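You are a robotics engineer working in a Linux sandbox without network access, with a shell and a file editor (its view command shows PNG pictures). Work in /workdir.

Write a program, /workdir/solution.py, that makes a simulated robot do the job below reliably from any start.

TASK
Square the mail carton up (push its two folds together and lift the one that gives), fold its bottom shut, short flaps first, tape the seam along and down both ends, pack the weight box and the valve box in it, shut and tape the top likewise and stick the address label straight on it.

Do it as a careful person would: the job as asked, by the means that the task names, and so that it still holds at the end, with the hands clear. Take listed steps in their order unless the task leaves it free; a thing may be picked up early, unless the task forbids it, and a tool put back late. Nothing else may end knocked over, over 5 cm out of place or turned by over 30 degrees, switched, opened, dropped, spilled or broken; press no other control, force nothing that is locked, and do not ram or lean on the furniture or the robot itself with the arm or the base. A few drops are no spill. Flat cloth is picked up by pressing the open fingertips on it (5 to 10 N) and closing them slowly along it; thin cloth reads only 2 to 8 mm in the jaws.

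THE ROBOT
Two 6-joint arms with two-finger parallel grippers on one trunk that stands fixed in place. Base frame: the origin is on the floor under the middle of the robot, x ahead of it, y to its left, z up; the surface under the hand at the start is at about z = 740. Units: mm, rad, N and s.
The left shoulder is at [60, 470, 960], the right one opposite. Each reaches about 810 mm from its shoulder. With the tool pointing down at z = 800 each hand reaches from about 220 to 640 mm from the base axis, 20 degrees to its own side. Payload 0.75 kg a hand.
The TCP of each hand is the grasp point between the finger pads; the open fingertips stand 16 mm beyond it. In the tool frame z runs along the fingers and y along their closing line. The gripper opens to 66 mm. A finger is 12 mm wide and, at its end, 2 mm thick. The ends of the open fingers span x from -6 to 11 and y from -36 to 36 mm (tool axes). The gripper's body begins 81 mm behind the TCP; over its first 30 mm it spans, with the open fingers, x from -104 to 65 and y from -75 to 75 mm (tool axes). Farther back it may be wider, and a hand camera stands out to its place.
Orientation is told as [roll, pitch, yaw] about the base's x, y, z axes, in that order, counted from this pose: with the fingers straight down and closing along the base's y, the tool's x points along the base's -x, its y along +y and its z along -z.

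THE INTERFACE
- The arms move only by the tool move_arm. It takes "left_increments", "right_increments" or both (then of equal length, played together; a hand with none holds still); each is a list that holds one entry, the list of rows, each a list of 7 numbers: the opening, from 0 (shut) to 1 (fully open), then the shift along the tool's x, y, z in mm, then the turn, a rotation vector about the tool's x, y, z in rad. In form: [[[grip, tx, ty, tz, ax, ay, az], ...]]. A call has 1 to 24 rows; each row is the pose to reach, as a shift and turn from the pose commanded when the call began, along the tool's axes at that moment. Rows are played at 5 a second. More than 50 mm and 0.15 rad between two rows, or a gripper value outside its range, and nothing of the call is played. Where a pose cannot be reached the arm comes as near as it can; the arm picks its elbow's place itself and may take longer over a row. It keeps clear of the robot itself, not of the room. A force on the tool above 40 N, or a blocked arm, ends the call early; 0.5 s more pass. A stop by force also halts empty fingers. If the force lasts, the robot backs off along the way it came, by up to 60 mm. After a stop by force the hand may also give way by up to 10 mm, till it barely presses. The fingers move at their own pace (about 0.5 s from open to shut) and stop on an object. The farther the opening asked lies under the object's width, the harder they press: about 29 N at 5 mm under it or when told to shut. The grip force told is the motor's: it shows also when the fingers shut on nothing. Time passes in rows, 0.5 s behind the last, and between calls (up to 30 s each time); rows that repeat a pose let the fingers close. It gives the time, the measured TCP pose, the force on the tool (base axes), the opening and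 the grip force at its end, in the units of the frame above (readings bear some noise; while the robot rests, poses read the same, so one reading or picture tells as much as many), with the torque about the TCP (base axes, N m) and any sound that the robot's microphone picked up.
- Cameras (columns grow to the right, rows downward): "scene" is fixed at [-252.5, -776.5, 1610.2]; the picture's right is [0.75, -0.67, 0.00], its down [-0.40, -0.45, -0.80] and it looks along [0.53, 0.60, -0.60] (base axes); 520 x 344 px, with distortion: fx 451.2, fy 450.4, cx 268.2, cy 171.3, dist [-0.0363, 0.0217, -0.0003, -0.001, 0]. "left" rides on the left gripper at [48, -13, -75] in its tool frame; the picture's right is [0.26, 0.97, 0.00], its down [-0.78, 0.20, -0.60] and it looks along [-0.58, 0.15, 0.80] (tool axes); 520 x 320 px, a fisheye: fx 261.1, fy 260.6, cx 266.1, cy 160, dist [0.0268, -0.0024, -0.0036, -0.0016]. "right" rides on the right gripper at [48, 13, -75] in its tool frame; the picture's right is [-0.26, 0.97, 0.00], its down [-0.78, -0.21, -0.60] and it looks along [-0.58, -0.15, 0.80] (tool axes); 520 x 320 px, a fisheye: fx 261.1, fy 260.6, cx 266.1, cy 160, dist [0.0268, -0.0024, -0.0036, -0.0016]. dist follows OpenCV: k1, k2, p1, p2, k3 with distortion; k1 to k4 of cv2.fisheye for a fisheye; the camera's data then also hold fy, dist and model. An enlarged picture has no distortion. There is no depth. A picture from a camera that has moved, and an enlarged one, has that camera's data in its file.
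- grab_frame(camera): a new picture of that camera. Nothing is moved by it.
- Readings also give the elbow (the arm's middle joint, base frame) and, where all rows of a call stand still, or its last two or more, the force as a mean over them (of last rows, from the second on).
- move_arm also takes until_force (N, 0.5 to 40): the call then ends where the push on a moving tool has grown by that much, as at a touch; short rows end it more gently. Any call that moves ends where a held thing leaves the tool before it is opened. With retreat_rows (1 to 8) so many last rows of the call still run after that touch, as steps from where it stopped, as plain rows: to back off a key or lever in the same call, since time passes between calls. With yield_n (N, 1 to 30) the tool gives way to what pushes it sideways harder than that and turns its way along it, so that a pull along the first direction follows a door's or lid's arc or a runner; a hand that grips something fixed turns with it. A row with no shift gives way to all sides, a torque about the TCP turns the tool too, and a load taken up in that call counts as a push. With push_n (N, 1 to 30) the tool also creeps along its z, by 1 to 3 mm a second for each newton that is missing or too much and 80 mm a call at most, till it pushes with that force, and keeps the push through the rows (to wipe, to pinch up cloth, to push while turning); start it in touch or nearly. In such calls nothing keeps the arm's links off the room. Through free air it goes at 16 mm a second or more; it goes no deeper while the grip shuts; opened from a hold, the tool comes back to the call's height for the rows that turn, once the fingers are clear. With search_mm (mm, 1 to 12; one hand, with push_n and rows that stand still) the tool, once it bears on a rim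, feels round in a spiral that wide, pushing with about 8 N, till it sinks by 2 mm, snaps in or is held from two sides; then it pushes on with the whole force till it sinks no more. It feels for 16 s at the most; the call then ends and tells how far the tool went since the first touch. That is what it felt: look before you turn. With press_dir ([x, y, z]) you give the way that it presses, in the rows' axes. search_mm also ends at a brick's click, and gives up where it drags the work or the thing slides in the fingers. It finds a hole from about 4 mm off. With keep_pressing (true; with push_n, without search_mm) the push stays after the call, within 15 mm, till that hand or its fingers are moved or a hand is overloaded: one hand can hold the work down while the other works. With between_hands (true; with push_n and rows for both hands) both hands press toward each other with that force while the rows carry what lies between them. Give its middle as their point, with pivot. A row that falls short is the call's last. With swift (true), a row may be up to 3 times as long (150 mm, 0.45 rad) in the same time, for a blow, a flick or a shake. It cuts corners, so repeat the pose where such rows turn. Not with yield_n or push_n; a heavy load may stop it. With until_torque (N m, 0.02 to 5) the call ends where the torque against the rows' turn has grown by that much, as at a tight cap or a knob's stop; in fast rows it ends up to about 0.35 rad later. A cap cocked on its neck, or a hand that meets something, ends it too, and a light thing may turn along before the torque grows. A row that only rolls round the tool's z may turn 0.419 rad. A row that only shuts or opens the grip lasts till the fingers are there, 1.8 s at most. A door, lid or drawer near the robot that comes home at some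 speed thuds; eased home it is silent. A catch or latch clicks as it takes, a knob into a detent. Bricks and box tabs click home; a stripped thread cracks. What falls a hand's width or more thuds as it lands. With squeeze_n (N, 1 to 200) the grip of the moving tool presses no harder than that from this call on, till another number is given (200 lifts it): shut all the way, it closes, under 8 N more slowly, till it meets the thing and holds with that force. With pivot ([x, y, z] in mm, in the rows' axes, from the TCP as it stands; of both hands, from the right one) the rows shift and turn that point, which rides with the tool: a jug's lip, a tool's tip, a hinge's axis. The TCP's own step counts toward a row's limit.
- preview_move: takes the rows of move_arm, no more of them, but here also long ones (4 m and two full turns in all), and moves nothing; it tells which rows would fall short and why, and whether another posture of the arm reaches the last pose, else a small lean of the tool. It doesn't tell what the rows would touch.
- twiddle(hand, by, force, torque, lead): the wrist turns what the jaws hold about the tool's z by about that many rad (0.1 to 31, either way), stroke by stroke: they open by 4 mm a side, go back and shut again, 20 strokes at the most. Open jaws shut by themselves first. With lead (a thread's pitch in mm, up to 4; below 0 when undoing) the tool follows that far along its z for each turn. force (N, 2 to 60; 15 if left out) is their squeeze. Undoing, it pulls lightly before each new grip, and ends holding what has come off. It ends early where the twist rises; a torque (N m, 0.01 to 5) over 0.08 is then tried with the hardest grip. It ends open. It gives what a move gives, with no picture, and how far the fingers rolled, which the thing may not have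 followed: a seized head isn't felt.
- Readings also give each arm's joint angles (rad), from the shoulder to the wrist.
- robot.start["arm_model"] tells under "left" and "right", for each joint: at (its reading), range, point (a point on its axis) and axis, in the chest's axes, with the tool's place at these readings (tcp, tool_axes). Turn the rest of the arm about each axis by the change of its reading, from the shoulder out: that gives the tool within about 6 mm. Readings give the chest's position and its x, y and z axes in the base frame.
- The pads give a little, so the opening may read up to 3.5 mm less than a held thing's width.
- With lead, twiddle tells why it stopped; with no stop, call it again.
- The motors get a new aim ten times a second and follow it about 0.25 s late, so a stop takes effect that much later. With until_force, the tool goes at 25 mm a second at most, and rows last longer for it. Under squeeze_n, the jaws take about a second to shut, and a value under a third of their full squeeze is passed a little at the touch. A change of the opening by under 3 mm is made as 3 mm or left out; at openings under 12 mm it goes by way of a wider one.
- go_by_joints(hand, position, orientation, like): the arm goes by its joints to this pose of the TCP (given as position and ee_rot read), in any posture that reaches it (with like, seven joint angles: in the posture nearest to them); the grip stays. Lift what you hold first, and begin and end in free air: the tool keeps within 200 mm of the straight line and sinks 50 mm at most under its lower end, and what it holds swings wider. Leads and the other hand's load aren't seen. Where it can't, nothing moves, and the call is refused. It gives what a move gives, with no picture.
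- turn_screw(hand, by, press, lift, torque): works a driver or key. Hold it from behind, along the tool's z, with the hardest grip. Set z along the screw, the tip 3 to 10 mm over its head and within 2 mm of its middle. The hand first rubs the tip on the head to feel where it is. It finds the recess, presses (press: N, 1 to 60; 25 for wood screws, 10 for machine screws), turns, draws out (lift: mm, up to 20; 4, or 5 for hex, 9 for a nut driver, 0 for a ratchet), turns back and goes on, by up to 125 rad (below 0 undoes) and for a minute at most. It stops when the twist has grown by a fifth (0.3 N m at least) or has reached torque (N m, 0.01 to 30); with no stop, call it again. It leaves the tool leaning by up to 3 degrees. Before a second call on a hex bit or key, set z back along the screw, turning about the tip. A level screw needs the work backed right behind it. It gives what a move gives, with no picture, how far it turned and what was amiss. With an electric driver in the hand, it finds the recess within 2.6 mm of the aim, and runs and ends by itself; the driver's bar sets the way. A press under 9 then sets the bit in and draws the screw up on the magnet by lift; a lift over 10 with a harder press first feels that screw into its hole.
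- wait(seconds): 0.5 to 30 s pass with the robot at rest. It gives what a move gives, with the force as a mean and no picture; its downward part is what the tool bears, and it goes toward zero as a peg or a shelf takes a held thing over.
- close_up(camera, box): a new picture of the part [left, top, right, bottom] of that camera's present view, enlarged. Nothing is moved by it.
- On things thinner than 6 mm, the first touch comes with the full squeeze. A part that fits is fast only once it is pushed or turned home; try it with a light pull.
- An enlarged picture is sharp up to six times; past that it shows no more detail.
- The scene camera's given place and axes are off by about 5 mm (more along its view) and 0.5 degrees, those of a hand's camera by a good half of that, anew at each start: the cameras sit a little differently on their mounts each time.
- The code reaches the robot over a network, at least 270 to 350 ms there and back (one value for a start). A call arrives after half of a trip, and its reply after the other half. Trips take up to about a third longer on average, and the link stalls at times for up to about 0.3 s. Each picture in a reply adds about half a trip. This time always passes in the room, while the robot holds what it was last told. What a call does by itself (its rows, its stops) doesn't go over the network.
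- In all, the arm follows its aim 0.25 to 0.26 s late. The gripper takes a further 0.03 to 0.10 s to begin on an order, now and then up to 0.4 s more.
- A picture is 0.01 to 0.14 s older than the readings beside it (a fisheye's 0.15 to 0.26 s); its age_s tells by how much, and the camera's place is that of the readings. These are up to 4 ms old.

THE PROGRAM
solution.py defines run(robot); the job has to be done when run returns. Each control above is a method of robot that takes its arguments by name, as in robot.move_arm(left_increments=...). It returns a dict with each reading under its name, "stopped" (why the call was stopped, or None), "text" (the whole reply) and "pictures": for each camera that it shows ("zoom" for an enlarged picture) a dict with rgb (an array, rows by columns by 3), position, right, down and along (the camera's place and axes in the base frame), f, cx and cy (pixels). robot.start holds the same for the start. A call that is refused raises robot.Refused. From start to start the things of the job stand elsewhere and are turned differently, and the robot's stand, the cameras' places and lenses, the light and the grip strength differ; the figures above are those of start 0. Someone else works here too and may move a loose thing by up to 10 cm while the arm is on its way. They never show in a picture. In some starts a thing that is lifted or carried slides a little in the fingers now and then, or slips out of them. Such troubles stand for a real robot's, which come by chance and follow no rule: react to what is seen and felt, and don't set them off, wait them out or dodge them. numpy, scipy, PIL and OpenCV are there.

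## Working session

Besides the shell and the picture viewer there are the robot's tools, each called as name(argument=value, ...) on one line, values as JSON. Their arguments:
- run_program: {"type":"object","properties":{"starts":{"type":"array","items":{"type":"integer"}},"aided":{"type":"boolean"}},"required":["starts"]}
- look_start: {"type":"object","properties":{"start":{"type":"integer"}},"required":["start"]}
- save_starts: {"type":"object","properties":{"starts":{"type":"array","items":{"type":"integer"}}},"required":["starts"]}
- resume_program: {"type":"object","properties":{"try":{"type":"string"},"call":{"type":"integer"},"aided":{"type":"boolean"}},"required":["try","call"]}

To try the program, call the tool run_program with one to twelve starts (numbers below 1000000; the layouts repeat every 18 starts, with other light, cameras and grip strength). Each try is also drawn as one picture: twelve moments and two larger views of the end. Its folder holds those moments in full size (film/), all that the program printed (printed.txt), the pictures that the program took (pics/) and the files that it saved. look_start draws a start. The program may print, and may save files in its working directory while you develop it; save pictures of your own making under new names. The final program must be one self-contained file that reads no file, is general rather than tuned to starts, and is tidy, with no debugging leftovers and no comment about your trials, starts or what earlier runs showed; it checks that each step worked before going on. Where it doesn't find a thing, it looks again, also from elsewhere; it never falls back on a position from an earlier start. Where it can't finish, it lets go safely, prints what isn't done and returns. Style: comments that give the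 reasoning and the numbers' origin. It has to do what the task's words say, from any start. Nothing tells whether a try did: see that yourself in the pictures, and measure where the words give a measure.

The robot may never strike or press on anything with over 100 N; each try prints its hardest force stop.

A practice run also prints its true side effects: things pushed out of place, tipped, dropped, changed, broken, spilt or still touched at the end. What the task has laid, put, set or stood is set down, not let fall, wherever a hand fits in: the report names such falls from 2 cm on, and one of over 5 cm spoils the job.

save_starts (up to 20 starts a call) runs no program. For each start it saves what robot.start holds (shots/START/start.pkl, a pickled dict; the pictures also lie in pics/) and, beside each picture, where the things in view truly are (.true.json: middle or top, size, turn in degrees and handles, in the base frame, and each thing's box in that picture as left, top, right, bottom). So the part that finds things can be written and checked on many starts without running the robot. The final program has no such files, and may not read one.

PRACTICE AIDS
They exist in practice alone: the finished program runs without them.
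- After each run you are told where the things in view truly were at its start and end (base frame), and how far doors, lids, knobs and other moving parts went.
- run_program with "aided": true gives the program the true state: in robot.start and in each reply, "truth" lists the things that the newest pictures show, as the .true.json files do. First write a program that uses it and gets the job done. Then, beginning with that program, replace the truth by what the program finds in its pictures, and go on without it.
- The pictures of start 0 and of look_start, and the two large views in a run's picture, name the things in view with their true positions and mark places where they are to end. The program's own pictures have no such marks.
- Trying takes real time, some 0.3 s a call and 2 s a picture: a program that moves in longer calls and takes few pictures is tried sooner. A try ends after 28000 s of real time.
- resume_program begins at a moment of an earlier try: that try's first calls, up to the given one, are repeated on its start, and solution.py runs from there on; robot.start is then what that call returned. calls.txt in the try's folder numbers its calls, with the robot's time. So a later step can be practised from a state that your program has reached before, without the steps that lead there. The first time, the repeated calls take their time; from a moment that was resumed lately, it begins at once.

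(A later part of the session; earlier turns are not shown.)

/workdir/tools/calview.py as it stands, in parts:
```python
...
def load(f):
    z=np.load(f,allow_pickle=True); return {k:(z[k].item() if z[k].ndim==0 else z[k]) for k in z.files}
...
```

```bash
cd /workdir && cat > tools/mont.py <<'E'
import sys,glob
from PIL import Image,ImageDraw
d=sys.argv[1]; names=sys.argv[3:]; cols=int(sys.argv[2])
ims=[]
for n in names:
    for f in sorted(glob.glob(f'{d}/pics/{n}*.png')):
        im=Image.open(f).convert('RGB'); im.thumbnail((400,300)); ImageDraw.Draw(im).text((3,3),f.split('/')[-1],fill=(255,0,255)); ims.append(im)
rows=(len(ims)+cols-1)//cols; h=max(i.size[1] for i in ims)
M=Image.new('RGB',(400*cols,h*rows))
for i,im in enumerate(ims): M.paste(im,(400*(i%cols),h*(i//cols)))
M.save('/tmp/m.png')
E
python3 tools/mont.py runs/093_start87 4 658 660 662 663 665 668 669 673 674 688 689 690 694 695 696 712; sed -n 95,142p src/3_things.py; cat src/5_plan.py
```

```text
    """The label in the tool frame, by the hand's skew, its shift along and across, and two droops."""
    R, p, blocks = EYE, ZERO, []
    for droop in (0, *x[3:]):
        R = R @ ry(droop)
        blocks.append((p + 19 * R[:, 0], R, (19.5, 39, 0.3)))
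        p = p + 38 * R[:, 0]
    axes = pinching(x[0]).T
    return shape(blocks, TIP - axes @ vec(PINCH + x[1], x[2], 0), axes, 'white')


def feeder(x):
    """The feeder and the label's free end, which is rigid and must not be pressed on."""
    return shape([((26, 0, -37.5), EYE, (59, 60, 37.5)), (ZERO, EYE, LABEL_HALF + 4 * UP)],
                 vec(x[0], x[1], LABEL_Z), rz(x[2]))


# The tape gun's frame: x towards its nose, z along the roller's axis, up as it lies.
GUN_Z = TABLE + 29
ROLLER = vec(141, -50.5, 0)           # the roller's middle
ROLLER_R = 12
HANDLE = ((-88, -17, 0), EYE, (62.5, 10, 13.5))
HUB = [((36, 10.5, 25), rz(a), (36, 7.2, 0.5)) for a in np.arange(8) * np.pi / 8]      # a disc
GUN_RED = shape([HANDLE] + HUB, ZERO, EYE, 'red')
GUN_BULK = shape([HANDLE, ((120, -38, 0), EYE, (33, 25, 29))]
                 + [((37, 10, 0), rz(a), (53, 22, 29)) for a in np.arange(4) * np.pi / 4], ZERO, EYE)


def gun(x, part=GUN_RED, side=1):
    """On its wrong side, -1, it is its own mirror image."""
    return moved(part, vec(x[0], x[1], GUN_Z), rz(x[2]) * (1, side, 1))


PLATFORM = shape([((0, 0, 805), EYE, (181, 700, 34))], ZERO, EYE)      # the robot's own, with its margin


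@lru_cache(None)
def hand(name, grip):
    """A gripper in its tool frame: rail, housing, camera, wrist and the tapering fingers."""
    jaw, lens = 33 * grip, -13 * SIDE[name]
    spans = [((-25, -75, -111), (25, 75, -81)), ((-104, -22, -135), (-25, 22, -85)),
             ((25, lens - 9, -100), (62, lens + 9, -66)), ((-32, -32, -230), (32, 32, -111))]
    for tip, root, half, thick in ((16, 0, 7, 5), (0, -15, 9, 10), (-15, -32, 12, 17), (-32, -50, 15, 24),
                                   (-50, -81, 20, 38)):
        spans += [((-half, jaw, root), (half, jaw + thick, tip)), ((-half, -jaw - thick, root), (half, -jaw, tip))]
    body = shape([(np.add(a, b) / 2, EYE, np.subtract(b, a) / 2) for a, b in spans], ZERO, EYE)
    return body, cloud(body)


# ---------------------------------------------------------------------------- the planning

REST = {'left': vec(-0.18, -0.28, 1.9, 0, 1.52, -0.18), 'right': vec(-0.32, -0.25, 1.87, 0, 1.52, -0.32)}
Load = namedtuple('Load', 'name points taken')     # its points in the tool frame, and the aim it was taken at
AMPLE = 20        # mm of room beyond which one plan is as good as another


def slack(q):
    """Room left to a straight elbow in mm, and to the joints' ends and a straight wrist at 150 mm a rad."""
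    if margin(q) < 0.025:
        return -99
    reach = (UPPER + FOREARM) * (1 - np.cos(max(0, q[2] - CRANK) / 2))
    return min(reach - 1, 150 * min(margin(q) - 0.02, abs(q[4]) - 0.05))


def sampled(aims):
    yield aims[0]
    for a, b in zip(aims, aims[1:]):
        w = turn_of(a.R.T @ b.R)
        n = 1 + int(max(np.linalg.norm(b.p - a.p) / 22, np.linalg.norm(w) / 0.2))
        for t in np.arange(1, n + 1) / n:
            yield Aim(a.p + (b.p - a.p) * t, a.R @ turn(w * t), b.grip)


def bent_over(way):
    """The way with its passages through a straight wrist made by that joint alone; else a load may be refused."""
    points = way[:1]
    for a, b in zip(way, way[1:]):
        if a[4] * b[4] < 0:
            middle = a + (b - a) * a[4] / (a - b)[4]
            points += [np.r_[middle[:4], 0.25 * np.sign(q[4]), middle[5]] for q in (a, b)]
        points.append(b)
    return points


def aims_of(path, name):
    return [aim for leg in path.values() for aim in leg.get(name, [])]


def best(options, room, cost=lambda option: 0, floor=-np.inf, ample=AMPLE):
    """The option with the most room for its cost, and that room.

    room(option, floor) counts up to `ample`, and may give up once it is under the floor.
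    """
    options = sorted(options, key=cost)
    check(options, 'there is no free place')
    top, choice = floor - cost(options[0]), options[0]
    for option in options:
        if top >= ample - cost(option):
            break
        value = min(ample, room(option, top + cost(option))) - cost(option)
        if value > top:
            top, choice = value, option
    return choice, top + cost(choice)


class Planner(Rig):
    """Knows what stands on the table and keeps the hands clear of it."""

    def __init__(self, robot):
        super().__init__(robot)
        self.things = {}                                   # name: shape
        self.loads = {}                                    # hand: what it holds
        self.table = np.zeros(PLAN.shape[:2])              # how far inside the table's edge a cell is
        self.tall = np.full(PLAN.shape[:2], 999.0)         # how far from the leaflet's easel

    def obstacles(self, *but, other=None):
        """The things but those named; with `other`, also the hand that is not that one."""
        hands = [moved(hand(a.name, round(a.grip, 1))[0], a.p, a.R) for a in self.arms.values()
                 if other not in (None, a.name)]
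        return joined(PLATFORM, *hands, *[body for name, body in self.things.items() if name not in but])

    def clearance(self, points, obstacles):
        height = points[:, 2] - TABLE       # the easel is 265 mm tall and leans back by half its height
        easel = np.maximum(on_plan(self.tall, points - np.outer(height, (0.5, 0, 0))), height - 265).min()
        return min(easel, distance(points, obstacles))

    def rehearse(self, name, aims, obstacles=None, load=None, floor=-np.inf):
        """The least room that a hand has along its aims, and the joints it should begin with."""
        arm, poses = self.arms[name], list(sampled(aims))

        def reach(q, floor):
            room = slack(q)
            for pose in poses[1:]:
                if room <= max(floor, -99):
                    break
                before, q = q, arm.joints(pose, q)
                room = min(room, slack(q) if q is not None and np.abs(q - before).max() < 1.5 else -99)
            return min(room, AMPLE)

        first = arm.joints(poses[0])
        if first is None:
            return -99, None
        flipped = arm.joints(poses[0], first * (1, 1, 1, 1, -1, 1) - np.pi * np.sign(first) * (0, 0, 0, 1, 0, 1))
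        first, room = best((first, flipped), lambda q, top: reach(q, max(top, floor)))
        for pose in poses if obstacles else ():
            if room <= floor:
                break
            points = hand(name, round(pose.grip, 1))[1]
            if load is not None and pose.grip == 0:
                points = np.vstack([points, load])
            room = min(room, self.clearance(pose.p + points @ pose.R.T, obstacles))
        return room, first

    def judge(self, paths, obstacles, floor=-np.inf, load=None):
        """The least room on any of the paths; it looks at reach first, which is quicker."""
        room = AMPLE
        for against, path, name in product((None, obstacles), paths, SIDE):
            aims = aims_of(path, name)
            if aims and room > floor:
                room = min(room, self.rehearse(name, aims, against, load, floor)[0])
        return room

    def travel(self, name, goal, grip=None):
        """Swings a hand to an aim or to joint readings by the shortest way that is clear."""
        arm = self.arms[name]
        if isinstance(goal, Aim):
            goal, grip = arm.joints(goal), goal.grip
        check(margin(goal) > 0.02, 'a place is out of reach')
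        grip = arm.grip if grip is None else grip
        obstacles = self.obstacles(other=name)
        points = hand(name, round(max(grip, arm.grip), 1))[1]
        if name in self.loads:
            points = np.vstack([points, self.loads[name].points])

        def room(q):
            p, R = arm.pose(q)
            placed = p + points @ R.T
            return min(self.clearance(placed, obstacles), placed[:, 2].min() - TABLE, 2 * AMPLE)

        def raised(q):
            p, R = arm.pose(q)
            home = unit((arm.shoulder - p) * (1, 1, 0))
            ups = [arm.joints(Aim(p + up * UP + back * home, R), q) for up, back in ((70, 0), (60, 70), (170, 70))]
            return [[]] + [[up] for up in ups if margin(up) > 0.1 and np.abs(up - q).max() < 1.2]

        ends = room(arm.q), room(goal)

        def score(way, floor):
            value = AMPLE
            for a, b in zip(way, way[1:]):
                n = 2 + int(np.abs((b - a) * (3, 3, 3, 1, 1, 1)).max() / 0.2)
                for q in np.linspace(a, b, n)[1:]:
                    # The room asked for grows with the distance from either end, which may be tight.
                    wanted = min(2 * AMPLE, *[e + 40 * np.abs(q - end).max() for e, end in zip(ends, (arm.q, goal))])
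                    value = min(value, AMPLE + room(q) - wanted)
                    if value <= floor:
                        return value
            return value

        ways = [bent_over([arm.q, *a, *via, *b, goal])
                for a, via, b in product(raised(arm.q), ([], [REST[name]]), raised(goal))]
        self.swing(name, best(ways, score, lambda way: np.abs(np.diff(way, axis=0)).max(1).sum())[0][1:], grip)

    def approach(self, path, *names):
        """Brings the hands to their first aims of a path, in wrist postures that last through it."""
        for name in names or SIDE:
            aims = aims_of(path, name)
            if aims:
                room, q = self.rehearse(name, aims)
                check(room > -6, 'a place is out of reach')
                self.travel(name, q, aims[0].grip)
```

View /tmp/m.png

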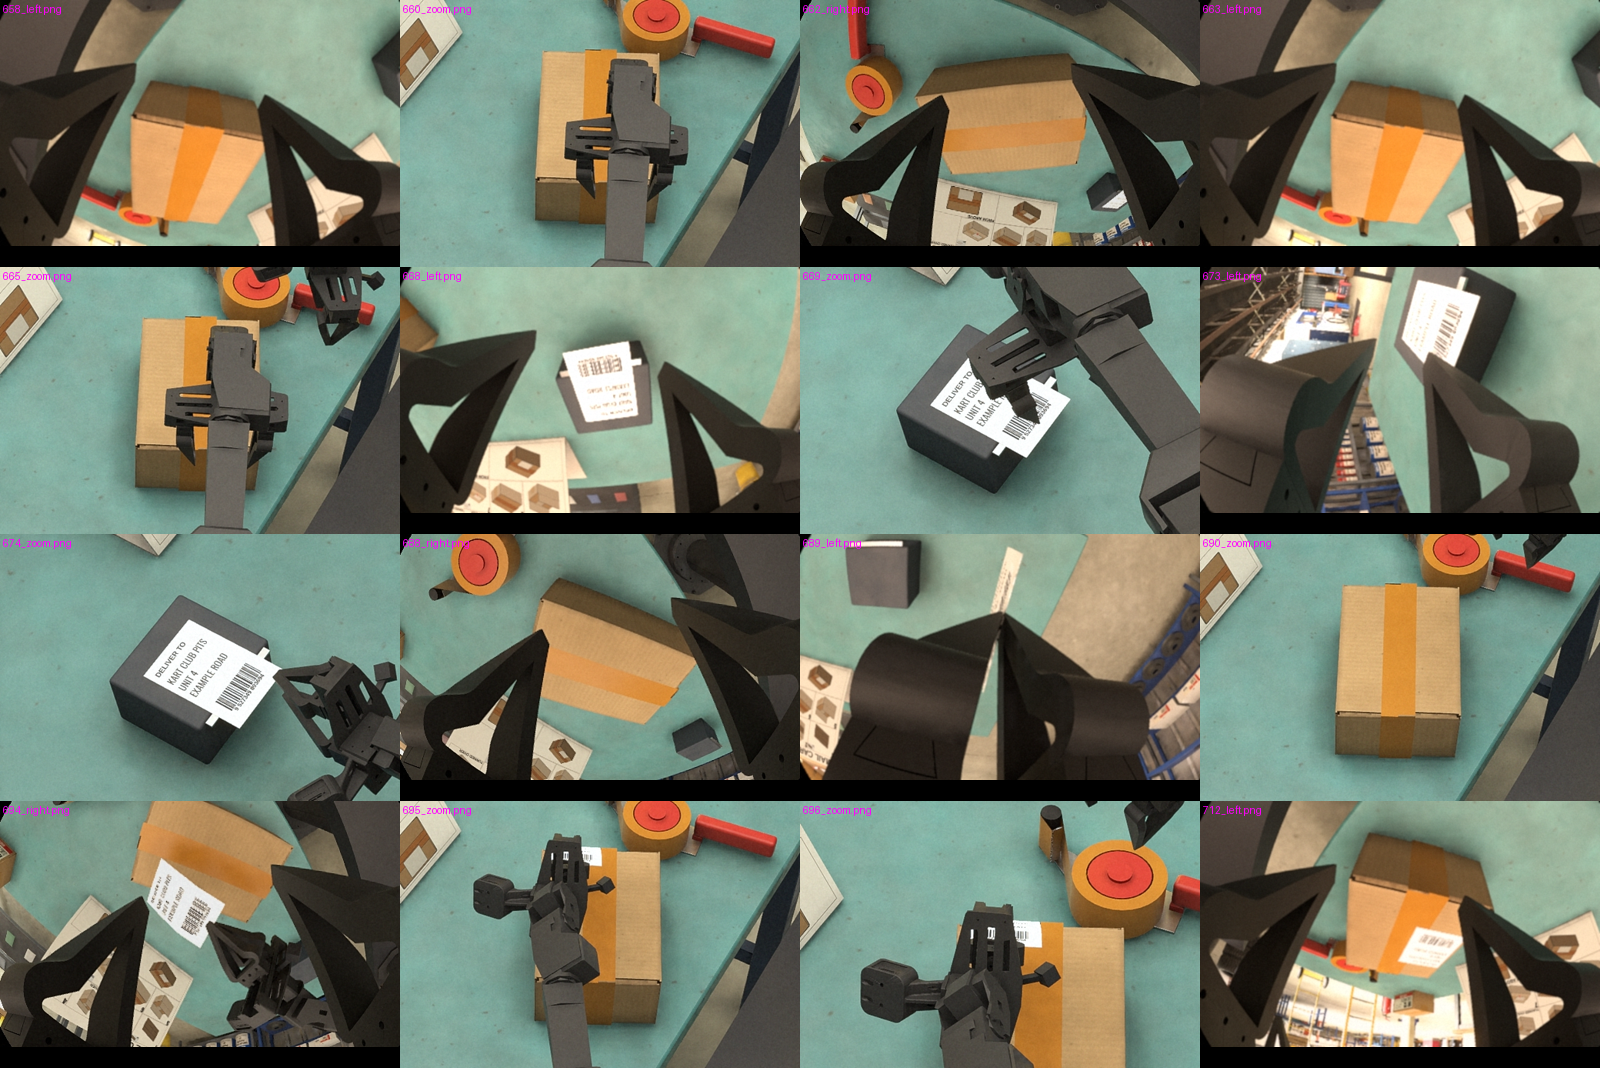

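```bash
cd /workdir && cat runs/093_start87/pics/689_left.json | head -c 900; echo; cat > /tmp/f.py <<'E'
import json,numpy as np,cv2,sys
from PIL import Image,ImageDraw
d='runs/093_start87/pics/'
def proj(j,P):
    R=np.array([j['right'],j['down'],j['along']]);q=R@(np.array(P)-np.array(j['position']))
    if j.get('model')=='fisheye':
        r=np.hypot(q[0],q[1]);t=np.arctan2(r,q[2]);k=j['dist'];td=t*(1+k[0]*t**2+k[1]*t**4+k[2]*t**6+k[3]*t**8)
        return j['cx']+j['f']*td*q[0]/r,j['cy']+j['f']*td*q[1]/r
    return j['cx']+j['f']*q[0]/q[2],j['cy']+j['f']*q[1]/q[2]
ims=[]
for n in ['668_left','674_zoom','688_right','689_left','694_right','708_right','712_left','713_right','714_zoom']:
    j=json.load(open(d+n+'.json'));im=Image.open(d+n+'.png').convert('RGB');D=ImageDraw.Draw(im)
    print(n,np.round(j['position']))
    for P,c in (((591,230,815),'red'),((409,247,815),'blue')):
        u,v=proj(j,P);D.ellipse([u-5,v-5,u+5,v+5],outline=c,width=2)
    D.text((3,3),n,fill='magenta');ims.append(im)
M=Image.new('RGB',(1560,344*3))
for i,im in enumerate(ims):M.paste(im,(520*(i%3),344*(i//3)))
M.save('/tmp/m.png')
E
python3 /tmp/f.py
```

```text
{"position": [279.6, 407.3, 1124.3], "right": [-0.2573, 0.9663, 0.0034], "down": [0.7761, 0.2045, 0.5965], "along": [0.5757, 0.1561, -0.8026], "f": 261.1, "cx": 266.1, "cy": 160.0, "fy": 260.6, "dist": [0.0268, -0.0024, -0.0036, -0.0016], "model": "fisheye", "age_s": 0.19}
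668_left [ 414.  266. 1026.]
674_zoom [ -69.  844. 2235.]
688_right [ 288. -363. 1070.]
689_left [ 280.  407. 1124.]
694_right [ 354. -289. 1169.]
708_right [ 195. -428. 1019.]
712_left [ 251.   25. 1006.]
713_right [ 226. -279. 1072.]
714_zoom [ -69.  844. 2235.]
```

View /tmp/m.png

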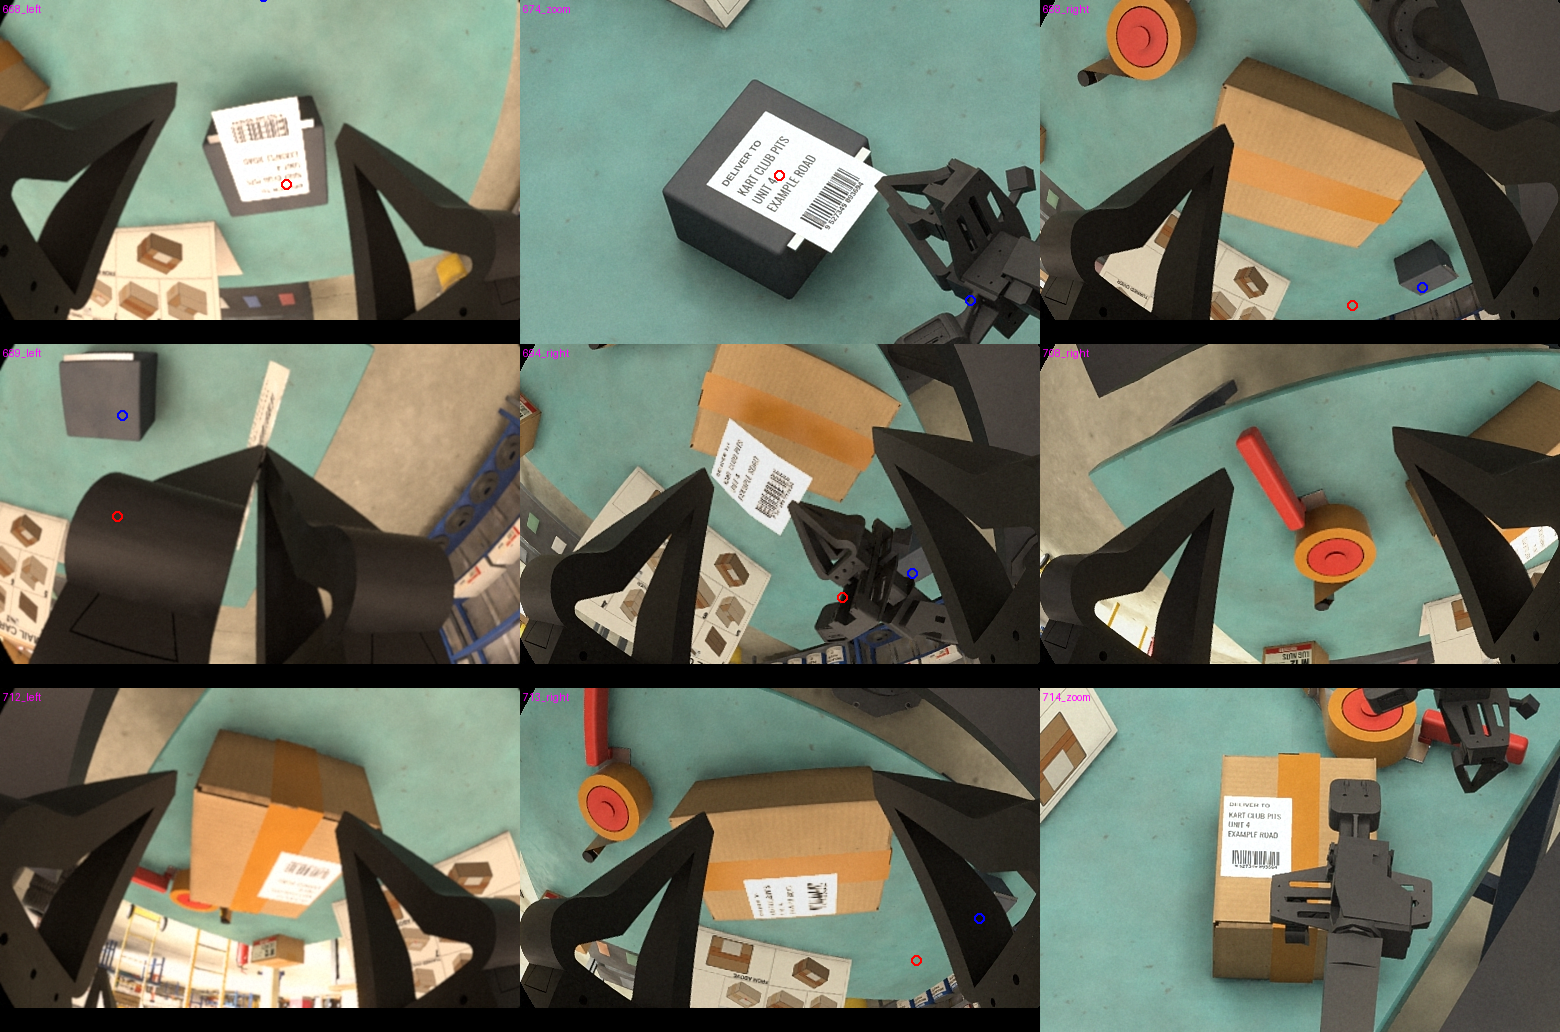

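```bash
cd /workdir && for s in 87 90 91 92 84 83; do echo "== $s"; tail -n $([ $s = 87 ] && echo 46 || echo 38) runs/093_start$s/calls.txt | awk '{printf "%s%.1f ", substr($4,1,2)=="mo"?"":substr($4,1,2), $2-p; p=$2}'; echo; done; sed -n '/^class Rig/,$p' src/1_core.py
```

```text
== 87
1401.4 go1.6 2.8 gr0.3 cl0.5 2.1 1.0 1.1 2.4 2.0 4.1 1.0 3.2 2.2 go1.5 3.1 1.1 3.4 gr0.3 gr0.5 cl0.4 4.7 1.0 2.9 gr0.2 cl0.5 cl0.7 1.6 5.2 2.8 3.0 2.3 1.4 4.9 3.6 3.6 4.7 gr0.3 cl0.4 5.0 2.6 gr0.3 gr0.5 cl0.4 4.7 4.3 
== 90
1455.0 go1.5 3.3 gr0.4 cl0.5 2.3 1.0 2.5 2.1 5.0 3.0 go1.6 1.2 1.1 4.2 gr0.4 cl0.4 cl0.8 1.2 5.3 3.6 3.1 2.3 1.4 5.0 3.7 3.7 5.7 2.2 gr0.4 cl0.5 4.9 3.3 gr0.4 gr0.5 cl0.5 5.0 4.1 
== 91
1341.1 go1.5 2.5 gr0.3 cl0.5 2.1 1.0 2.4 2.1 5.1 5.3 1.0 1.2 4.1 gr0.3 cl0.5 cl0.7 1.2 5.4 3.9 3.0 2.2 1.5 4.9 3.6 3.7 4.4 gr0.5 cl0.5 2.4 go1.6 4.3 3.4 gr0.3 gr0.5 cl0.5 4.7 4.1 
== 92
1339.9 go1.6 2.3 gr0.4 cl0.4 2.2 1.0 1.0 2.5 2.0 5.0 2.5 go1.6 2.9 1.0 4.1 gr0.3 cl0.5 cl0.7 1.3 5.2 3.7 3.0 2.3 1.4 5.0 3.6 3.7 4.8 gr0.4 cl0.4 4.9 3.4 gr0.3 gr0.5 cl0.5 4.9 4.1 
== 84
1450.4 go1.6 2.7 gr0.3 cl0.6 2.2 1.0 1.1 1.1 2.5 2.2 5.1 5.7 4.1 gr0.4 cl0.5 cl0.8 1.4 5.3 3.8 3.2 2.2 1.5 5.1 3.7 3.6 5.1 gr0.4 cl0.5 2.3 go1.6 4.1 3.4 gr0.4 gr0.5 cl0.6 5.0 4.0 
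== 83
go1593.7 2.7 gr0.3 cl0.4 2.1 1.1 2.5 2.0 5.1 5.1 1.0 1.0 4.1 gr0.3 cl0.4 cl0.6 1.3 5.5 3.8 3.0 2.2 1.5 4.8 3.7 3.6 5.7 2.3 gr0.3 cl0.4 2.5 go1.5 4.1 3.7 gr0.3 gr0.5 cl0.4 4.8 4.0 
class Rig:
    """Moves both arms to true poses in the base frame."""

    def __init__(self, robot):
        self.robot = robot
        self.arms = {name: Arm(name) for name in SIDE}
        self.left, self.right = self.arms.values()
        self.trail = {}           # hand: the rows that it has played since a point to go back to
        self.take(robot.start)
        for arm in self.arms.values():
            arm.restart()
            arm.sent = (arm.sent[0], DOWN)

    def take(self, reply):
        if 'left_position' in reply:
            for arm in self.arms.values():
                arm.read(reply)
        return reply

    def wait(self, seconds):
        self.take(self.robot.wait(seconds=seconds))

    def play(self, tracks, **options):
        """Plays, for each hand, a list of (joints, opening, push); the lists are equally long."""
        arms = [self.arms[name] for name in tracks]
        last = [(a.q + a.give(a.q, a.push), a.sense, a.sent) for a in arms]
        rows = []
        for points in zip(*tracks.values()):
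            goal = []
            for a, (q, _, push), (before, sense, _) in zip(arms, points, last):
                q = q + a.give(q, push)
                sense = np.clip(sense + (q - before) / 0.002, -1, 1)
                goal.append((q, sense, a.chain(q - a.lag(q, sense) - a.bias)[:2]))
            legs = [(*old[2], new[2][0] - old[2][0], turn_of(old[2][1].T @ new[2][1]))
                    for old, new in zip(last, goal)]
            n = 1 + int(max(max(np.linalg.norm(d) / 49, np.linalg.norm(w) / 0.147) for _, _, d, w in legs))
            rows += [[((p + d * i / n, R @ turn(w * i / n)), new[1], *point)
                      for (p, R, d, w), new, point in zip(legs, goal, points)] for i in range(1, n + 1)]
            last = goal
        for first in range(0, len(rows), 24):
            part = rows[first:first + 24]
            for k, a in enumerate(arms):
                p0, R0 = a.sent
                options[a.name + '_increments'] = [[
                    np.r_[grip, R0.T @ (p - p0), turn_of(R0.T @ R)].tolist()
                    for (p, R), _, _, grip, _ in (row[k] for row in part)]]
            reply = self.take(self.robot.move_arm(**options))
            if reply['stopped']:
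                gaps = [sum(np.abs(r[2] - a.now).max() for a, r in zip(arms, row)) for row in part]
                part = part[:np.argmin(gaps) + 1]
            for k, a in enumerate(arms):
                a.sent, a.sense, a.q, a.grip, a.push = part[-1][k]
                self.trail.get(a.name, []).extend(row[k][2:] for row in part)
            self.go_on(reply)

    def go_on(self, reply):
        if reply['stopped']:
            for arm in self.arms.values():
                arm.restart()
            raise Trouble('an arm was stopped on its way')

    def mark(self, *names):
        self.trail = {name: [(self.arms[name].q, self.arms[name].grip, self.arms[name].push)] for name in names}

    def retrace(self):
        """Goes back to the mark the way it came, which is known to be clear."""
        trail, self.trail = self.trail, {}
        if trail:
            rows = max(map(len, trail.values()))
            self.play({name: track[::-1] + track[:1] * (rows - len(track)) for name, track in trail.items()})

    def move(self, paths, step=20, twist=0.12, hold=0, **options):
        """Moves in straight lines through lists of aims, at most `step` mm and `twist` rad a row."""
        paths = {name: [path] if isinstance(path, Aim) else path for name, path in paths.items()}
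        here = {name: self.arms[name].aim for name in paths}
        tracks = {name: [(self.arms[name].q,)] for name in paths}
        for aims in zip(*paths.values()):
            legs = {name: (here[name], aim if aim.grip is not None else aim._replace(grip=here[name].grip),
                           turn_of(here[name].R.T @ aim.R)) for name, aim in zip(paths, aims)}
            # A stretched arm goes slower: there its joints' friction can read as an overload.
            bend = min(track[-1][0][2] for track in tracks.values()) - CRANK
            stride = min(step, np.interp(bend, (0.7, 1.2), (10, 20)))
            n = int(np.ceil(max(max(np.linalg.norm(b.p - a.p) / stride, np.linalg.norm(w) / twist,
                                    np.linalg.norm(b.push - a.push) / 4, 1) for a, b, w in legs.values())))
            for name, (a, b, w) in legs.items():
                for t in np.arange(1, n + 1) / n:
                    before = tracks[name][-1][0]
                    q = self.arms[name].joints(Aim(a.p + (b.p - a.p) * t, a.R @ turn(w * t)), before)
                    check(margin(q) > 0.02 and np.abs(q - before).max() < 1, 'a place is out of reach')
                    tracks[name].append((q, b.grip, a.push + (b.push - a.push) * t))
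                here[name] = b
        self.play({name: track[1:] + track[-1:] * hold for name, track in tracks.items()}, **options)

    def swing(self, name, way, grip):
        """Goes joint by joint, through free air, along a list of joint readings."""
        track = []
        for start, goal in zip([self.arms[name].q, *way], way):
            if start[4] * goal[4] < 0:    # rows are poses, and the robot stalls on those with a straight wrist
                self.play({name: track})
                self.flip(name, goal)
                track = []
            else:
                n = 1 + int(np.abs((goal - start) / (0.07, 0.07, 0.07, 0.12, 0.12, 0.14)).max())
                track += [(q, grip, ZERO) for q in np.linspace(start, goal, n + 1)[1:]]
        self.play({name: track})
        self.arrive(name)

    def flip(self, name, q):
        """Bends the wrist over to its other side."""
        arm = self.arms[name]
        p, R = arm.chain(q)[:2]
        reply = self.take(self.robot.go_by_joints(
            hand=name, position=p.tolist(), orientation=Rotation.from_matrix(R @ DOWN).as_euler('xyz').tolist(),
            like=np.insert(q * arm.signs, 2, 0).tolist()))
        self.go_on(reply)
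        arm.q, arm.sent, arm.bias = q, (p, R), np.zeros(6)

    def arrive(self, *names):
        """Near its own body the robot falls short without a word and counts on from there."""
        for name in names:
            arm = self.arms[name]
            aim, q = arm.aim, arm.q
            if arm.astray():      # a stretched arm may only be slow to come to rest
                self.wait(1)
            if arm.astray():
                arm.restart(arm.sense)
                check(np.abs(q - arm.q).max() < 0.3, 'an arm fell short')
                self.play({name: [(arm.q + (q - arm.q) * t, arm.grip, ZERO) for t in (.25, .5, .75, 1)]})
                check(np.linalg.norm(arm.p - aim.p) < 14, 'an arm fell short')

    def settle(self, *names, within=1.5):
        """Works off what the hands stand off their aims. Only in free air: a touch would be learnt."""
        self.arrive(*names)
        for _ in range(4):
            tracks = {}
            for name in names:
                arm = self.arms[name]
                aim = arm.aim
                if max(np.linalg.norm(arm.p - aim.p), 80 * np.linalg.norm(turn_of(arm.R.T @ aim.R))) < within:
                    continue
                error = arm.q - arm.now
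                off = np.abs(error) > 0.0012 * within
                # A joint that has to turn back first crosses its friction band, which lag() adds.
                gain = np.where(np.sign(error) * arm.sense > 0.5, 0.9, 0.4)
                arm.bias = np.where(off, np.clip(arm.bias - gain * error, -0.025, 0.025), arm.bias)
                arm.sense = np.where(off, np.sign(error), arm.sense)
                tracks[name] = [(arm.q, arm.grip, arm.push)]
            if not tracks:
                return
            self.play(tracks)
```

```bash
cd /workdir && cat src/dev.py src/hook.py src/exp.py | cut -c1-260
```

```text
# ======================================================================= development harness
import pickle, base64, traceback, json, zlib, sys, time
np.set_printoptions(precision=1, suppress=True, linewidth=200)
D = np.degrees
def log(*a):
    with open('log.txt', 'a') as f: print(*a, file=f)
def kpose(new):
    P=[];Q=[]
    for k,t in new.items():
        w=k.split()
        if k=='mail carton': P.append(vec(0,0,-86.75)); Q.append(t['centre'])
        elif w[:2]==['mail','carton'] and w[2]!='inside':
            p={'left':vec(0,121.75,0),'right':vec(0,-121.75,0),'front':vec(0,0,-86.75),'back':vec(0,0,86.75)}[w[2]]
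            if w[3]=='wall': P.append(p); Q.append(t['centre'])
            else: P.append(p+vec((47 if p[1] else 51)*(1 if w[3]=='top' else -1),0,0)); Q.append(t['pivot'])
    if 'mail carton' not in new or len(P)<3: return None
    P,Q=np.array(P),np.array(Q); R=Rotation.align_vectors(Q-Q.mean(0),P-P.mean(0))[0].as_matrix()
    return Q.mean(0)-R@P.mean(0),R
class Spy:
    def __init__(s, robot):
        s.robot=robot; s.start=robot.start; s.Refused=robot.Refused; s.job=None; s.extra=None; s.n=0; s.truth={}; s.new={}; s.pics=[]; s.pending=None; s.clock=robot.start.get('clock',0); s.see(robot.start); s.lastct=''; s.t0=time.process_time()
    def see(s,r):
        if 'truth' in r: s.new={t['name']:t for t in r['truth']}; s.truth.update(s.new)
    def ct(s):
        n=s.new; o=[]
        if 'mail carton' in n:
            t=n['mail carton']; k=kpose(n); w=[x['now'] for m,x in n.items() if m.endswith('wall') and 'now' in x]
            if k and w and abs(w[0]-90)<15: o.append('K%s y%.0f t%s'%(k[0].round().astype(int),t['yaw']+90,t['tilt']))
            else: o.append(f"C{[int(x) for x in t['centre']]} y{t['yaw']+90:.0f} t{t['tilt']}")
        for k in sorted(n):
            if 'now' in n[k] and 'back wall' not in k and 'right wall' not in k: o.append(''.join(w[0] for w in k.split()[2:])[:2]+f"{n[k]['now']:.0f}")
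        return ' '.join(o)
    def flush(s):
        if not s.pending: return
        name,where,r,hands=s.pending; s.pending=None; o=f"{s.n:3d} {s.clock:5.0f} {where}"
        for h in hands:
            a=s.job.arms[h]; o+=f" {h[0]}{a.p.round().astype(int)} e{(a.p-a.aim.p).round().astype(int)} F{np.round(r[h+'_wrist_force']).astype(int)} g{a.gap}"
            if np.linalg.norm(a.p-a.aim.p)>22 or np.abs(a.q-a.now).max()>.3: o+=f" FAR q{D(a.q).round().astype(int)} now{D(a.now).round().astype(int)} "+' '.join(l for l in r['text'].split('\n') if not l.startswith(('left_','right_','clock','chest','truth')))[
        o+=''.join(' '+l for l in r.get('text','').split('\n') if 'heard' in l)
        if s.extra and 'right' in hands: o+=s.extra()
        if r.get('stopped'): o+=' STOPPED '+r['stopped'][:90]
        c=s.ct()
        if c!=s.lastct and c[:1] in ('K','C'): o+=' | '+c; s.lastct=c
        log(' '.join(o.split()).replace('[ ','['))
    def __getattr__(s,name):
        def call(**k):
            s.flush(); fr=[f for f in traceback.extract_stack() if f.filename==run.__code__.co_filename and JOBLINE<f.lineno<DEVLINE]
            r=getattr(s.robot,name)(**k); s.n+=1; s.see(r); s.clock=r.get('clock',s.clock)
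            if name in ('grab_frame','close_up'):
                c=k['camera']; a=s.job.arms.get(c); pic=r['pictures']['zoom' if name=='close_up' else c]
                s.pics.append(dict(n=s.n,step=s.step,cam=c,pic={**pic,'rgb':cv2.imencode('.png',np.uint8(pic['rgb']))[1].tobytes()},reply={x:y for x,y in (r if 'left_position' in r else s.last).items() if x not in('pictures','text','truth')},truth=s.new,cal={h
            if 'left_position' in r: s.last=r
            s.pending=(name,(name[:4]+':'+k.get('camera','')+' ' if name!='move_arm' else '')+'/'.join(f'{f.name}:{f.lineno-JOBLINE}' for f in fr[-2:]),r,[h for h in SIDE if h+'_increments' in k])
            return r
        return call
def state(job):
    d={k:v for k,v in job.__dict__.items() if k not in ('robot','arms','left','right','stand','first') and not callable(v)}
    d['things']={k:tuple(v) for k,v in job.things.items()}; d['loads']={k:(*v[:2],tuple(v[2])) for k,v in job.loads.items()}; d['views']=[]
    return d,{h:dict(a.__dict__) for h,a in job.arms.items()},job.stand.cal
def run(robot):
    spy=Spy(robot); spy.step='init'; spy.last=robot.start; job=Job(spy); spy.job=job; skip=None; marks={}
    if RESUME:
        skip,(d,arms,cal),spy.n=pickle.loads(zlib.decompress(base64.b64decode(RESUME))); job.__dict__.update(d); job.stand.cal=cal; job.things={k:Shape(*v) for k,v in job.things.items()}; job.loads={k:Load(*v[:2],Aim(*v[2])) for k,v in job.loads.items()}
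        for h,a in job.arms.items(): a.__dict__.update(arms[h])
        job.take(robot.start)
    spy.marks=marks
    if 'HOOK' in globals(): HOOK(job,spy)
    try:
        if skip is not None and skip>=50: spy.step='resumed'; skip-=49; AFTER(job,spy,skip-1)
        for i,(name,step) in enumerate(job.steps()):
            if skip is not None and i<skip: continue
            spy.flush(); spy.step=name; spy.i=i
            try: marks[i]=pickle.dumps((i,state(job),spy.n))
            except Exception as e: log('NOMARK',e)
            if UPTO is not None and i>=UPTO: break
            log('=====',i,name,'cpu %.0f'%(time.process_time()-spy.t0))
            if not job.attempt(step): log('===== FAILED'); break
        spy.flush(); log('===== END')
    except Exception:
        spy.flush(); log('===== FAILED',''.join(traceback.format_exc().splitlines(True)[-5:]))
    pickle.dump(marks,open('marks.pkl','wb')); pickle.dump(spy.pics,open('views.pkl','wb')); json.dump(spy.truth,open('truth.json','w'))

def tdiff(spy,job,name,x):
    t=spy.new.get({'carton':'mail carton','label':'address label','tape gun':'red tape gun'}.get(name,name))
    if not t: return 'unseen'
    if name=='carton' and job.height:
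        k=kpose(spy.new)
        if not k: return 'nok'
        y=k[1][:,1]; return 'err %s'%np.r_[x[:2]-k[0][:2],D(shortest(x[2]-np.arctan2(-y[0],y[1])))]
    return 'err %s'%np.r_[x[:2]-t['centre'][:2],D(shortest(x[2]-np.radians(t['yaw']+90*(name in('carton','label')))))]
def HOOK(job,spy):
    global find,fit
    find0,fit0=find,fit; last=[None]
    def find(*a): last[0]=find0(*a); return last[0]
    def fit(*a,**k): last[0]=fit0(*a,**k); return last[0]
    def wrap(n,after):
        f=getattr(job,n)
        def g(*a,**k):
            r=None
            try: r=f(*a,**k); return r
            finally:
                spy.flush()
                try: after(r,*a,**k)
                except Exception as e: log('HOOKERR',n,repr(e))
        setattr(job,n,g)
    def looked(r,name,*h,**k):
        f=r
        if f: log(' '.join(f"@ look {name} {np.r_[f.x[:2],D(f.x[2:])].round().astype(int)} {tdiff(spy,job,name,f.x)} n{f.points} w{f.wrong:.2f} s{max(f.sigma[:2]):.1f} | {spy.ct() if name=='carton' else ''}".split()).replace('[ ','['))
    wrap('locate',looked)
    def held(r):
        t=spy.new.get('red tape gun'); a=job.right; f=last[0]
        o='' if not t else 'true c %s h %s'%(a.R.T@(t['centre']-a.p),a.R.T@(t['handles'][0]-a.p))
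        og,ax=gun_in_hand(f.x); log('@ held',np.r_[D(f.x[0]),f.x[1:]],'n',f.points,'w%.2f'%f.wrong,'sig',np.r_[D(f.sigma[0]),f.sigma[1:]],'est c',og,'h',og+ax@vec(-88,-17.6,0),o)
    wrap('gun_held',held)
    wrap('calibrate',lambda r,v:log('@ cal',*[tdiff(spy,job,n,x) for n,x in job.x.items()]))
    wrap('carry',lambda r,name,plan,goal,room:log('@ carry',name,plan.keywords,room))
    wrap('lies_inside',lambda r,n:log('@ inside',n,r))
    wrap('tape_lies',lambda r:log('@ tape lies',r))
    def inhand(r):
        f=last[0]; log('@ label held',r if r is None else np.r_[D(r[0]),r[1:]],'skew',D(job.skew))
    wrap('label_in_hand',inhand)
    wrap('check_label',lambda r:log('@ label',np.r_[last[0].x[:2],D(last[0].x[2])],'n',last[0].points,'true',spy.truth['address label']['centre'],spy.truth['address label']['yaw'],'carton',spy.truth['mail carton']['yaw']))
    rec=job.recover
    def recover(keep):
        spy.flush(); e=sys.exc_info(); log('@ TROUBLE',e[1],[f'{f.name}:{f.lineno-JOBLINE}' for f in traceback.extract_tb(e[2]) if f.lineno<DEVLINE][1:],'' if isinstance(e[1],Trouble) else 'Error '+repr(e[1])); rec(keep)
    job.recover=recover
    tape=job.tape
    def taped():
        spy.extra=roller
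        try: tape()
        finally: spy.flush(); spy.extra=None
    def roller():
        t=spy.new.get('red tape gun'); k=kpose(spy.new)
        if not t or not k: return ''
        c,h=np.array(t['centre']),np.array(t['handles'][0]); G=Rotation.align_vectors([c-h,-job.right.R[:,1]],[vec(93,17.6,0),vec(0,1,0)],[100,1])[0].as_matrix()
        y=k[1][:,1]; K=Place((*k[0][:2],shortest(np.arctan2(-y[0],y[1]))),k[0][2]); a=job.right; C=Place(job.x['carton'],job.height)
        return ' ROLL%s ax%s est%s'%(K.local(c+G@ROLLER).round().astype(int),D(K.R.T@G[:,2])[1:].round().astype(int),C.local(a.point(a.tip)).round().astype(int))
    job.tape=taped
    if 'EXP' in globals(): EXP(job,spy)
def AFTER(job,spy,i):
    job.tape(); job.lay_gun(job.x['tape gun']); job.look('carton',*SIDE)
def EXP(job,spy):
    def flip(want):
        if job.tries: return
        x=job.look('tape gun','right'); first=lambda x,o:only(gun_turning(x,1,x,*o),'above','near','grip','lift')
        G=[vec(a,b,c) for a,b,c in product((420,470,520),(-540,-600,-680),want+np.arange(-2,3)*.2)]
        def p2(g,o):
            q=gun_turning(x,-1,g,*o); return {'carry':q['carry'],'down':q['down'],'off':q['off']}
        (g,o),r=best(product(G,product((260,130,0),(0,np.pi),(0,))),lambda c,f:min(job.judge([{**first(x,c[1]),**p2(*c)}],job.obstacles('tape gun'),f),job.lies_free(gun(c[0],GUN_BULK),'tape gun')-20),lambda c:apart(c[0],vec(500,-540,want))/30)
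        log('@ flip to',g,o,r)
        job.lift_gun(lambda x:first(x,o),cloud(shape([((0, 0, 150), EYE, (30, 80, 140))], ZERO, EYE)))
        job.follow(p2(g,o),'carry','down',step=8,twist=.06); job.leave_gun(g,p2(g,o)['off'])
    def back():
        job.take_gun(); job.lay_gun(job.home); log('@ home',job.gun_at_home(40,.4))
    job.steps=lambda:[('s',job.survey),('flip',partial(flip,2.1)),('back',back),('flip',partial(flip,.5)),('back',back)]
```

```bash
cd /workdir && ls runs/093_start89/pics | grep png | tail -62 | tr '\n' ' ' | sed 's/.png//g'; sed -n 288,392p src/7_job.py
```

```text
234_right 235_zoom 257_left 258_right 259_zoom 266_left 267_right 268_zoom 274_left 275_right 276_zoom 290_left 291_right 292_zoom 296_left 297_right 298_zoom 310_left 311_right 312_zoom 318_left 319_right 320_zoom 325_left 326_right 327_zoom 339_left 340_right 341_zoom 345_left 346_right 347_zoom 356_right 357_left 358_zoom 360_right 361_zoom 365_right 366_zoom 368_right 369_zoom 381_left 382_right 383_zoom 414_left 415_right 416_zoom 419_left 420_right 421_zoom 434_left 435_right 436_zoom 449_left 450_right 451_zoom 464_left 465_right 466_zoom 478_left 479_right 480_zoom         for lower in np.arange(0, 7, 2) + (0, -2, 1, -3, 2)[self.tries]:
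            path = squaring(x, *option, lower)
            self.follow(path, 'low', step=5)
            self.settle('right', within=1)
            self.follow(path, 'press', step=4)
            if self.span_error(x[3]) > -8:
                break
        for leg, angle in (('lift', 30), ('half', 60), ('open', 90)):
            try:
                self.follow(path, leg, step=7)
            except Trouble:       # the left arm's own friction can add up to a stop, so the leg's end is tried again
                self.move({name: aims[-1] for name, aims in path[leg].items()}, step=4)
            check(abs(self.span_error(max(np.radians(angle), x[3]))) < 8 + angle / 9, 'the fold did not give')
        check(self.right.p[2] > self.right.aim.p[2] + 3, 'the fingertip has slipped off the fold')
        self.trail = {}
        self.place('carton', (*Place(x, 0).at(0, -option[0], 0)[:2], x[2], np.pi / 2))
        self.follow(path, 'pin', step=3)
        self.follow(path, 'leave')
        self.rest('left')
        self.follow(path, 'over', step=10)
        for _ in range(2):        # the creases creep: held this long, they spring back by 44 degrees
            self.wait(24)
        self.follow(path, 'back', 'off', step=10)
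        check(self.look('carton', *SIDE)[3] > 1.45, 'the carton did not stay square')

    def stand_up(self):
        x = self.look('carton', *SIDE) if self.tries else self.x['carton']
        goal = self.station('bottom short', partial(standing_up, x))[0]
        self.handle(lambda x: standing_up(x, goal), goal, BOTTOM_UP)

    def turn_over(self):
        x = self.look('carton', *SIDE)
        goal, room = self.station('top short and seal', lambda goal: turning(x, goal, (0, 1)))
        if room < 10:
            goal = self.station('top short', lambda goal: turning(x, goal, (0, 1)))[0]
        self.handle(lambda x: turning(x, goal, (0, 1)), goal, UPRIGHT)

    # ------------------------------------------------------------------------ the flaps

    def fold(self, path, what):
        self.approach(path)
        self.glance('carton', *SIDE)
        self.follow(path, 'near')
        self.settle(*SIDE)
        self.mark(*SIDE)
        self.follow(path, 'fold', step=7)
        self.arrived(14, f'the {what} flaps did not fold')
        self.trail = {}

    def fold_short(self, end):
        path = folding_short(self.bring(end + ' short'))
        self.fold(path, 'short')
        self.wait(12)             # after this long they spring back no less
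        self.follow(path, 'back', 'off', step=12)
        self.place('carton', np.r_[self.x['carton'][:4], 1.6, self.x['carton'][5:]])

    def spread(self):
        path = spreading(self.bring('top short'), 45 + 5 * self.tries)
        self.fold(path, 'long')
        self.wait(4)
        self.follow(path, 'off', step=12)
        self.place('carton', np.r_[self.x['carton'][:5], -0.45, -0.45])
        check(self.look('carton', *SIDE)[5:].max() < -0.25, 'the long flaps did not stay open')

    # ------------------------------------------------------------------------ the tape

    def gun_skew(self, x):
        """The least turn of the hand against the gun at x that keeps the wrist off the end of its range."""
        return best((0, 0.08, -0.08, 0.16, -0.16), lambda skew, floor: self.judge([gun_lifting(x, skew)], None, floor),
                    lambda skew: 40 * abs(skew), ample=10)[0]

    def lift_gun(self, plan, points):
        """Lifts the gun by the first legs of the path plan(x), gripping lightly while it pivots; gives that path."""
        path = self.close_in('tape gun', plan, 'right')
        if self.home is None:
            self.home = self.x['tape gun']
        self.follow(path, 'near', 'grip', step=6)
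        self.arrived(9, 'a finger landed on the tape gun', 'right')
        self.move({'right': self.right.aim._replace(grip=0)}, hold=6, squeeze_n=SQUEEZE)
        self.holds_gun()
        del self.things['tape gun']
        self.loads['right'] = Load('tape gun', points, self.right.aim)
        self.follow(path, 'lift', step=8, twist=0.06)
        self.move({'right': self.right.aim}, hold=4, squeeze_n=200)
        self.holds_gun()
        self.trail = {}
        return path

    def turn_gun(self):
        """Lays a gun that has fallen awkwardly so that it can be taken again."""
        plan, obstacles = partial(gun_turning, self.x['tape gun'], self.gun_side), self.obstacles('tape gun')
        hanging = cloud(shape([((0, 0, 150), EYE, (30, 80, 140))], ZERO, EYE))
        goals = [vec(*p) for p in product(range(340, 500, 40), range(-720, -420, 40), (-0.4, 0, 0.4))
                 if self.lies_free(gun(p, GUN_BULK), 'tape gun') > 15]

        def room(option, floor):
            path = plan(*option)
            value = self.judge([path], obstacles, floor)
            return min(value, self.judge([only(path, 'carry')], obstacles, floor, hanging)) if value > floor else value

        option, free = best(product(goals, (260, 130, 0, -130), (0, np.pi), (0, 0.35, -0.35)), room,
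                            lambda o: np.linalg.norm(o[0] - self.home) / 50 - o[1] / 100 + 9 * abs(o[3]), ample=12)
        check(free > -6, 'there is no way to take the tape gun')
        path = self.lift_gun(lambda x: gun_turning(x, self.gun_side, *option), hanging)
        self.x['tape gun'] = option[0]
```

```bash
cd /workdir && python3 tools/mont.py runs/093_start89 4 341_z 358_z 369_z 383_z 416_z 421_z 415_r 480_z; sed -n '/^def between/,/^def folding_short/p' src/4_paths.py | head -5; sed -n '/^def standing_up/,/^def folding_short/p' src/4_paths.py; grep -n "^def \|^[A-Z_]* =" src/4_paths.py | cut -c1-110
```

```text
def standing_up(x, goal):
    """Takes the lying carton between the hands and stands it, bottom up, at the goal."""
    start, end = lying_middle(x)[0], vec(goal[0], goal[1], BOTTOM_UP)

    def at(t, up, gap, force):
        R = rz(x[2] + (goal[2] - x[2]) * t) @ ry((t - 1) * np.pi / 2)
        return clamp(start + (end - start) * t + up * UP + R @ (24, 0, 8), R, gap, (-np.pi / 2,) * 2, force)

    return clamped(at, lambda t: 30 + 25 * np.sin(np.pi * t), 12, 90)


def turning(x, goal, turned):
    """Takes the standing carton to the goal; `turned` is how it stands at first and at last.

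    That is 0 for bottom up and 1 for upright; in between its open flaps swing past the robot and
    the wrists roll from housing up to housing down. They hold 30 mm from the middle and tilt up
    at the end, which keeps the housings off the table.
    """
    hold, over = 30, turned[1] - turned[0]
    x = vec(x[0], x[1], min(x[2], 0.52))      # as far as the right wrist bends; the squeeze aligns the carton
    roll = np.pi - np.interp(min(x[2], goal[2]), (0.33, 0.44), (0.47, 0.3))     # short of the left wrist's end

    def at(t, up, gap, force):
        a = np.pi * (turned[0] + over * t)
        pose = x[:3] + (goal[:3] - x[:3]) * t
        z = max((RIM - 1 - hold) * np.cos(a), -(FACE + hold) * np.cos(a)) + (WIDE + CARD) * np.sin(a)
        return clamp(vec(pose[0] + 35 * np.sin(a), pose[1], TABLE + z + up), rz(pose[2]) @ ry(a), gap,
                     (roll, np.pi), force, np.interp(a, (np.pi / 2, np.pi), (0, 0.27)))

    return clamped(at, lambda t: over * (25 + 30 * np.sin(np.pi * t) ** 2), 2 + 18 * over, 50)


def on_flap(kind, angle, radius, off, force):
    """Outward distance and height of a point on a flap's outer face, and of a push on it."""
    a, out = np.radians(angle), CARD + off
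    crease = WIDE if kind == 'long' else LONG
    return (crease - radius * np.sin(a) + out * np.cos(a), DEEP[kind] + radius * np.cos(a) + out * np.sin(a),
            -force * np.cos(a), -force * np.sin(a))


def folding_short(carton):
22:def side_on(side, lean):
27:def both(aim, *rows, **options):
32:def dragging(x, goal, near):
46:FOLD_TIPS = {'left': vec(-6, 0, 16), 'right': vec(2, -33, 16)}     # fingertip edges in the folds
49:def squaring(x, shift, lean, lower=0):
98:def clamp(p, R, gap, rolls, force=0, tilt=0):
111:def chained(*legs):
115:CLAMP = 8         # N; 7 N on flat fingertips lift the empty carton
118:def clamped(at, lift, steps, above):
129:def swept(path, body):
140:def standing_up(x, goal):
151:def turning(x, goal, turned):
172:def on_flap(kind, angle, radius, off, force):
180:def folding_short(carton):
199:HOLD = 19         # N on the shut flaps; the table then holds the carton against 8 N from the side
202:def folding_long(carton, start):
232:def spreading(carton, most=45):
248:def box_aim(name, x, grasp, base, grip):
254:def carrying(name, x, goal, grasp, back=0, up=10):
273:PACK_GRASP = Grasp(0, 0.15, 0, 0)       # pitched, so that the housing clears the spread flap
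274:OVER_FLAPS = UPRIGHT + RIM + 40         # the weight box sags the arm by 12 mm and may tip in the jaws
277:def packing(name, x, carton, base):
302:GUN_PICK = vec(0, -42, -17.6, 2)
303:GUN_HELD = vec(0.92, -51, -17.9, -3.7)
304:ROLL = 7          # N on the roller; tape takes from about 4 N on
307:def gun_in_hand(held):
313:def gun_lifting(x, skew=0):
323:def gun_turning(x, side, goal, ahead, turned, lean):
342:def taping(carton, held=GUN_HELD, tipped=0.95):
383:def label_aim(edge, point, pitch, skew, grip):
388:def peeling(x, skew):
399:def labelling(carton, across, skew, deeper=0, aside=0):
```

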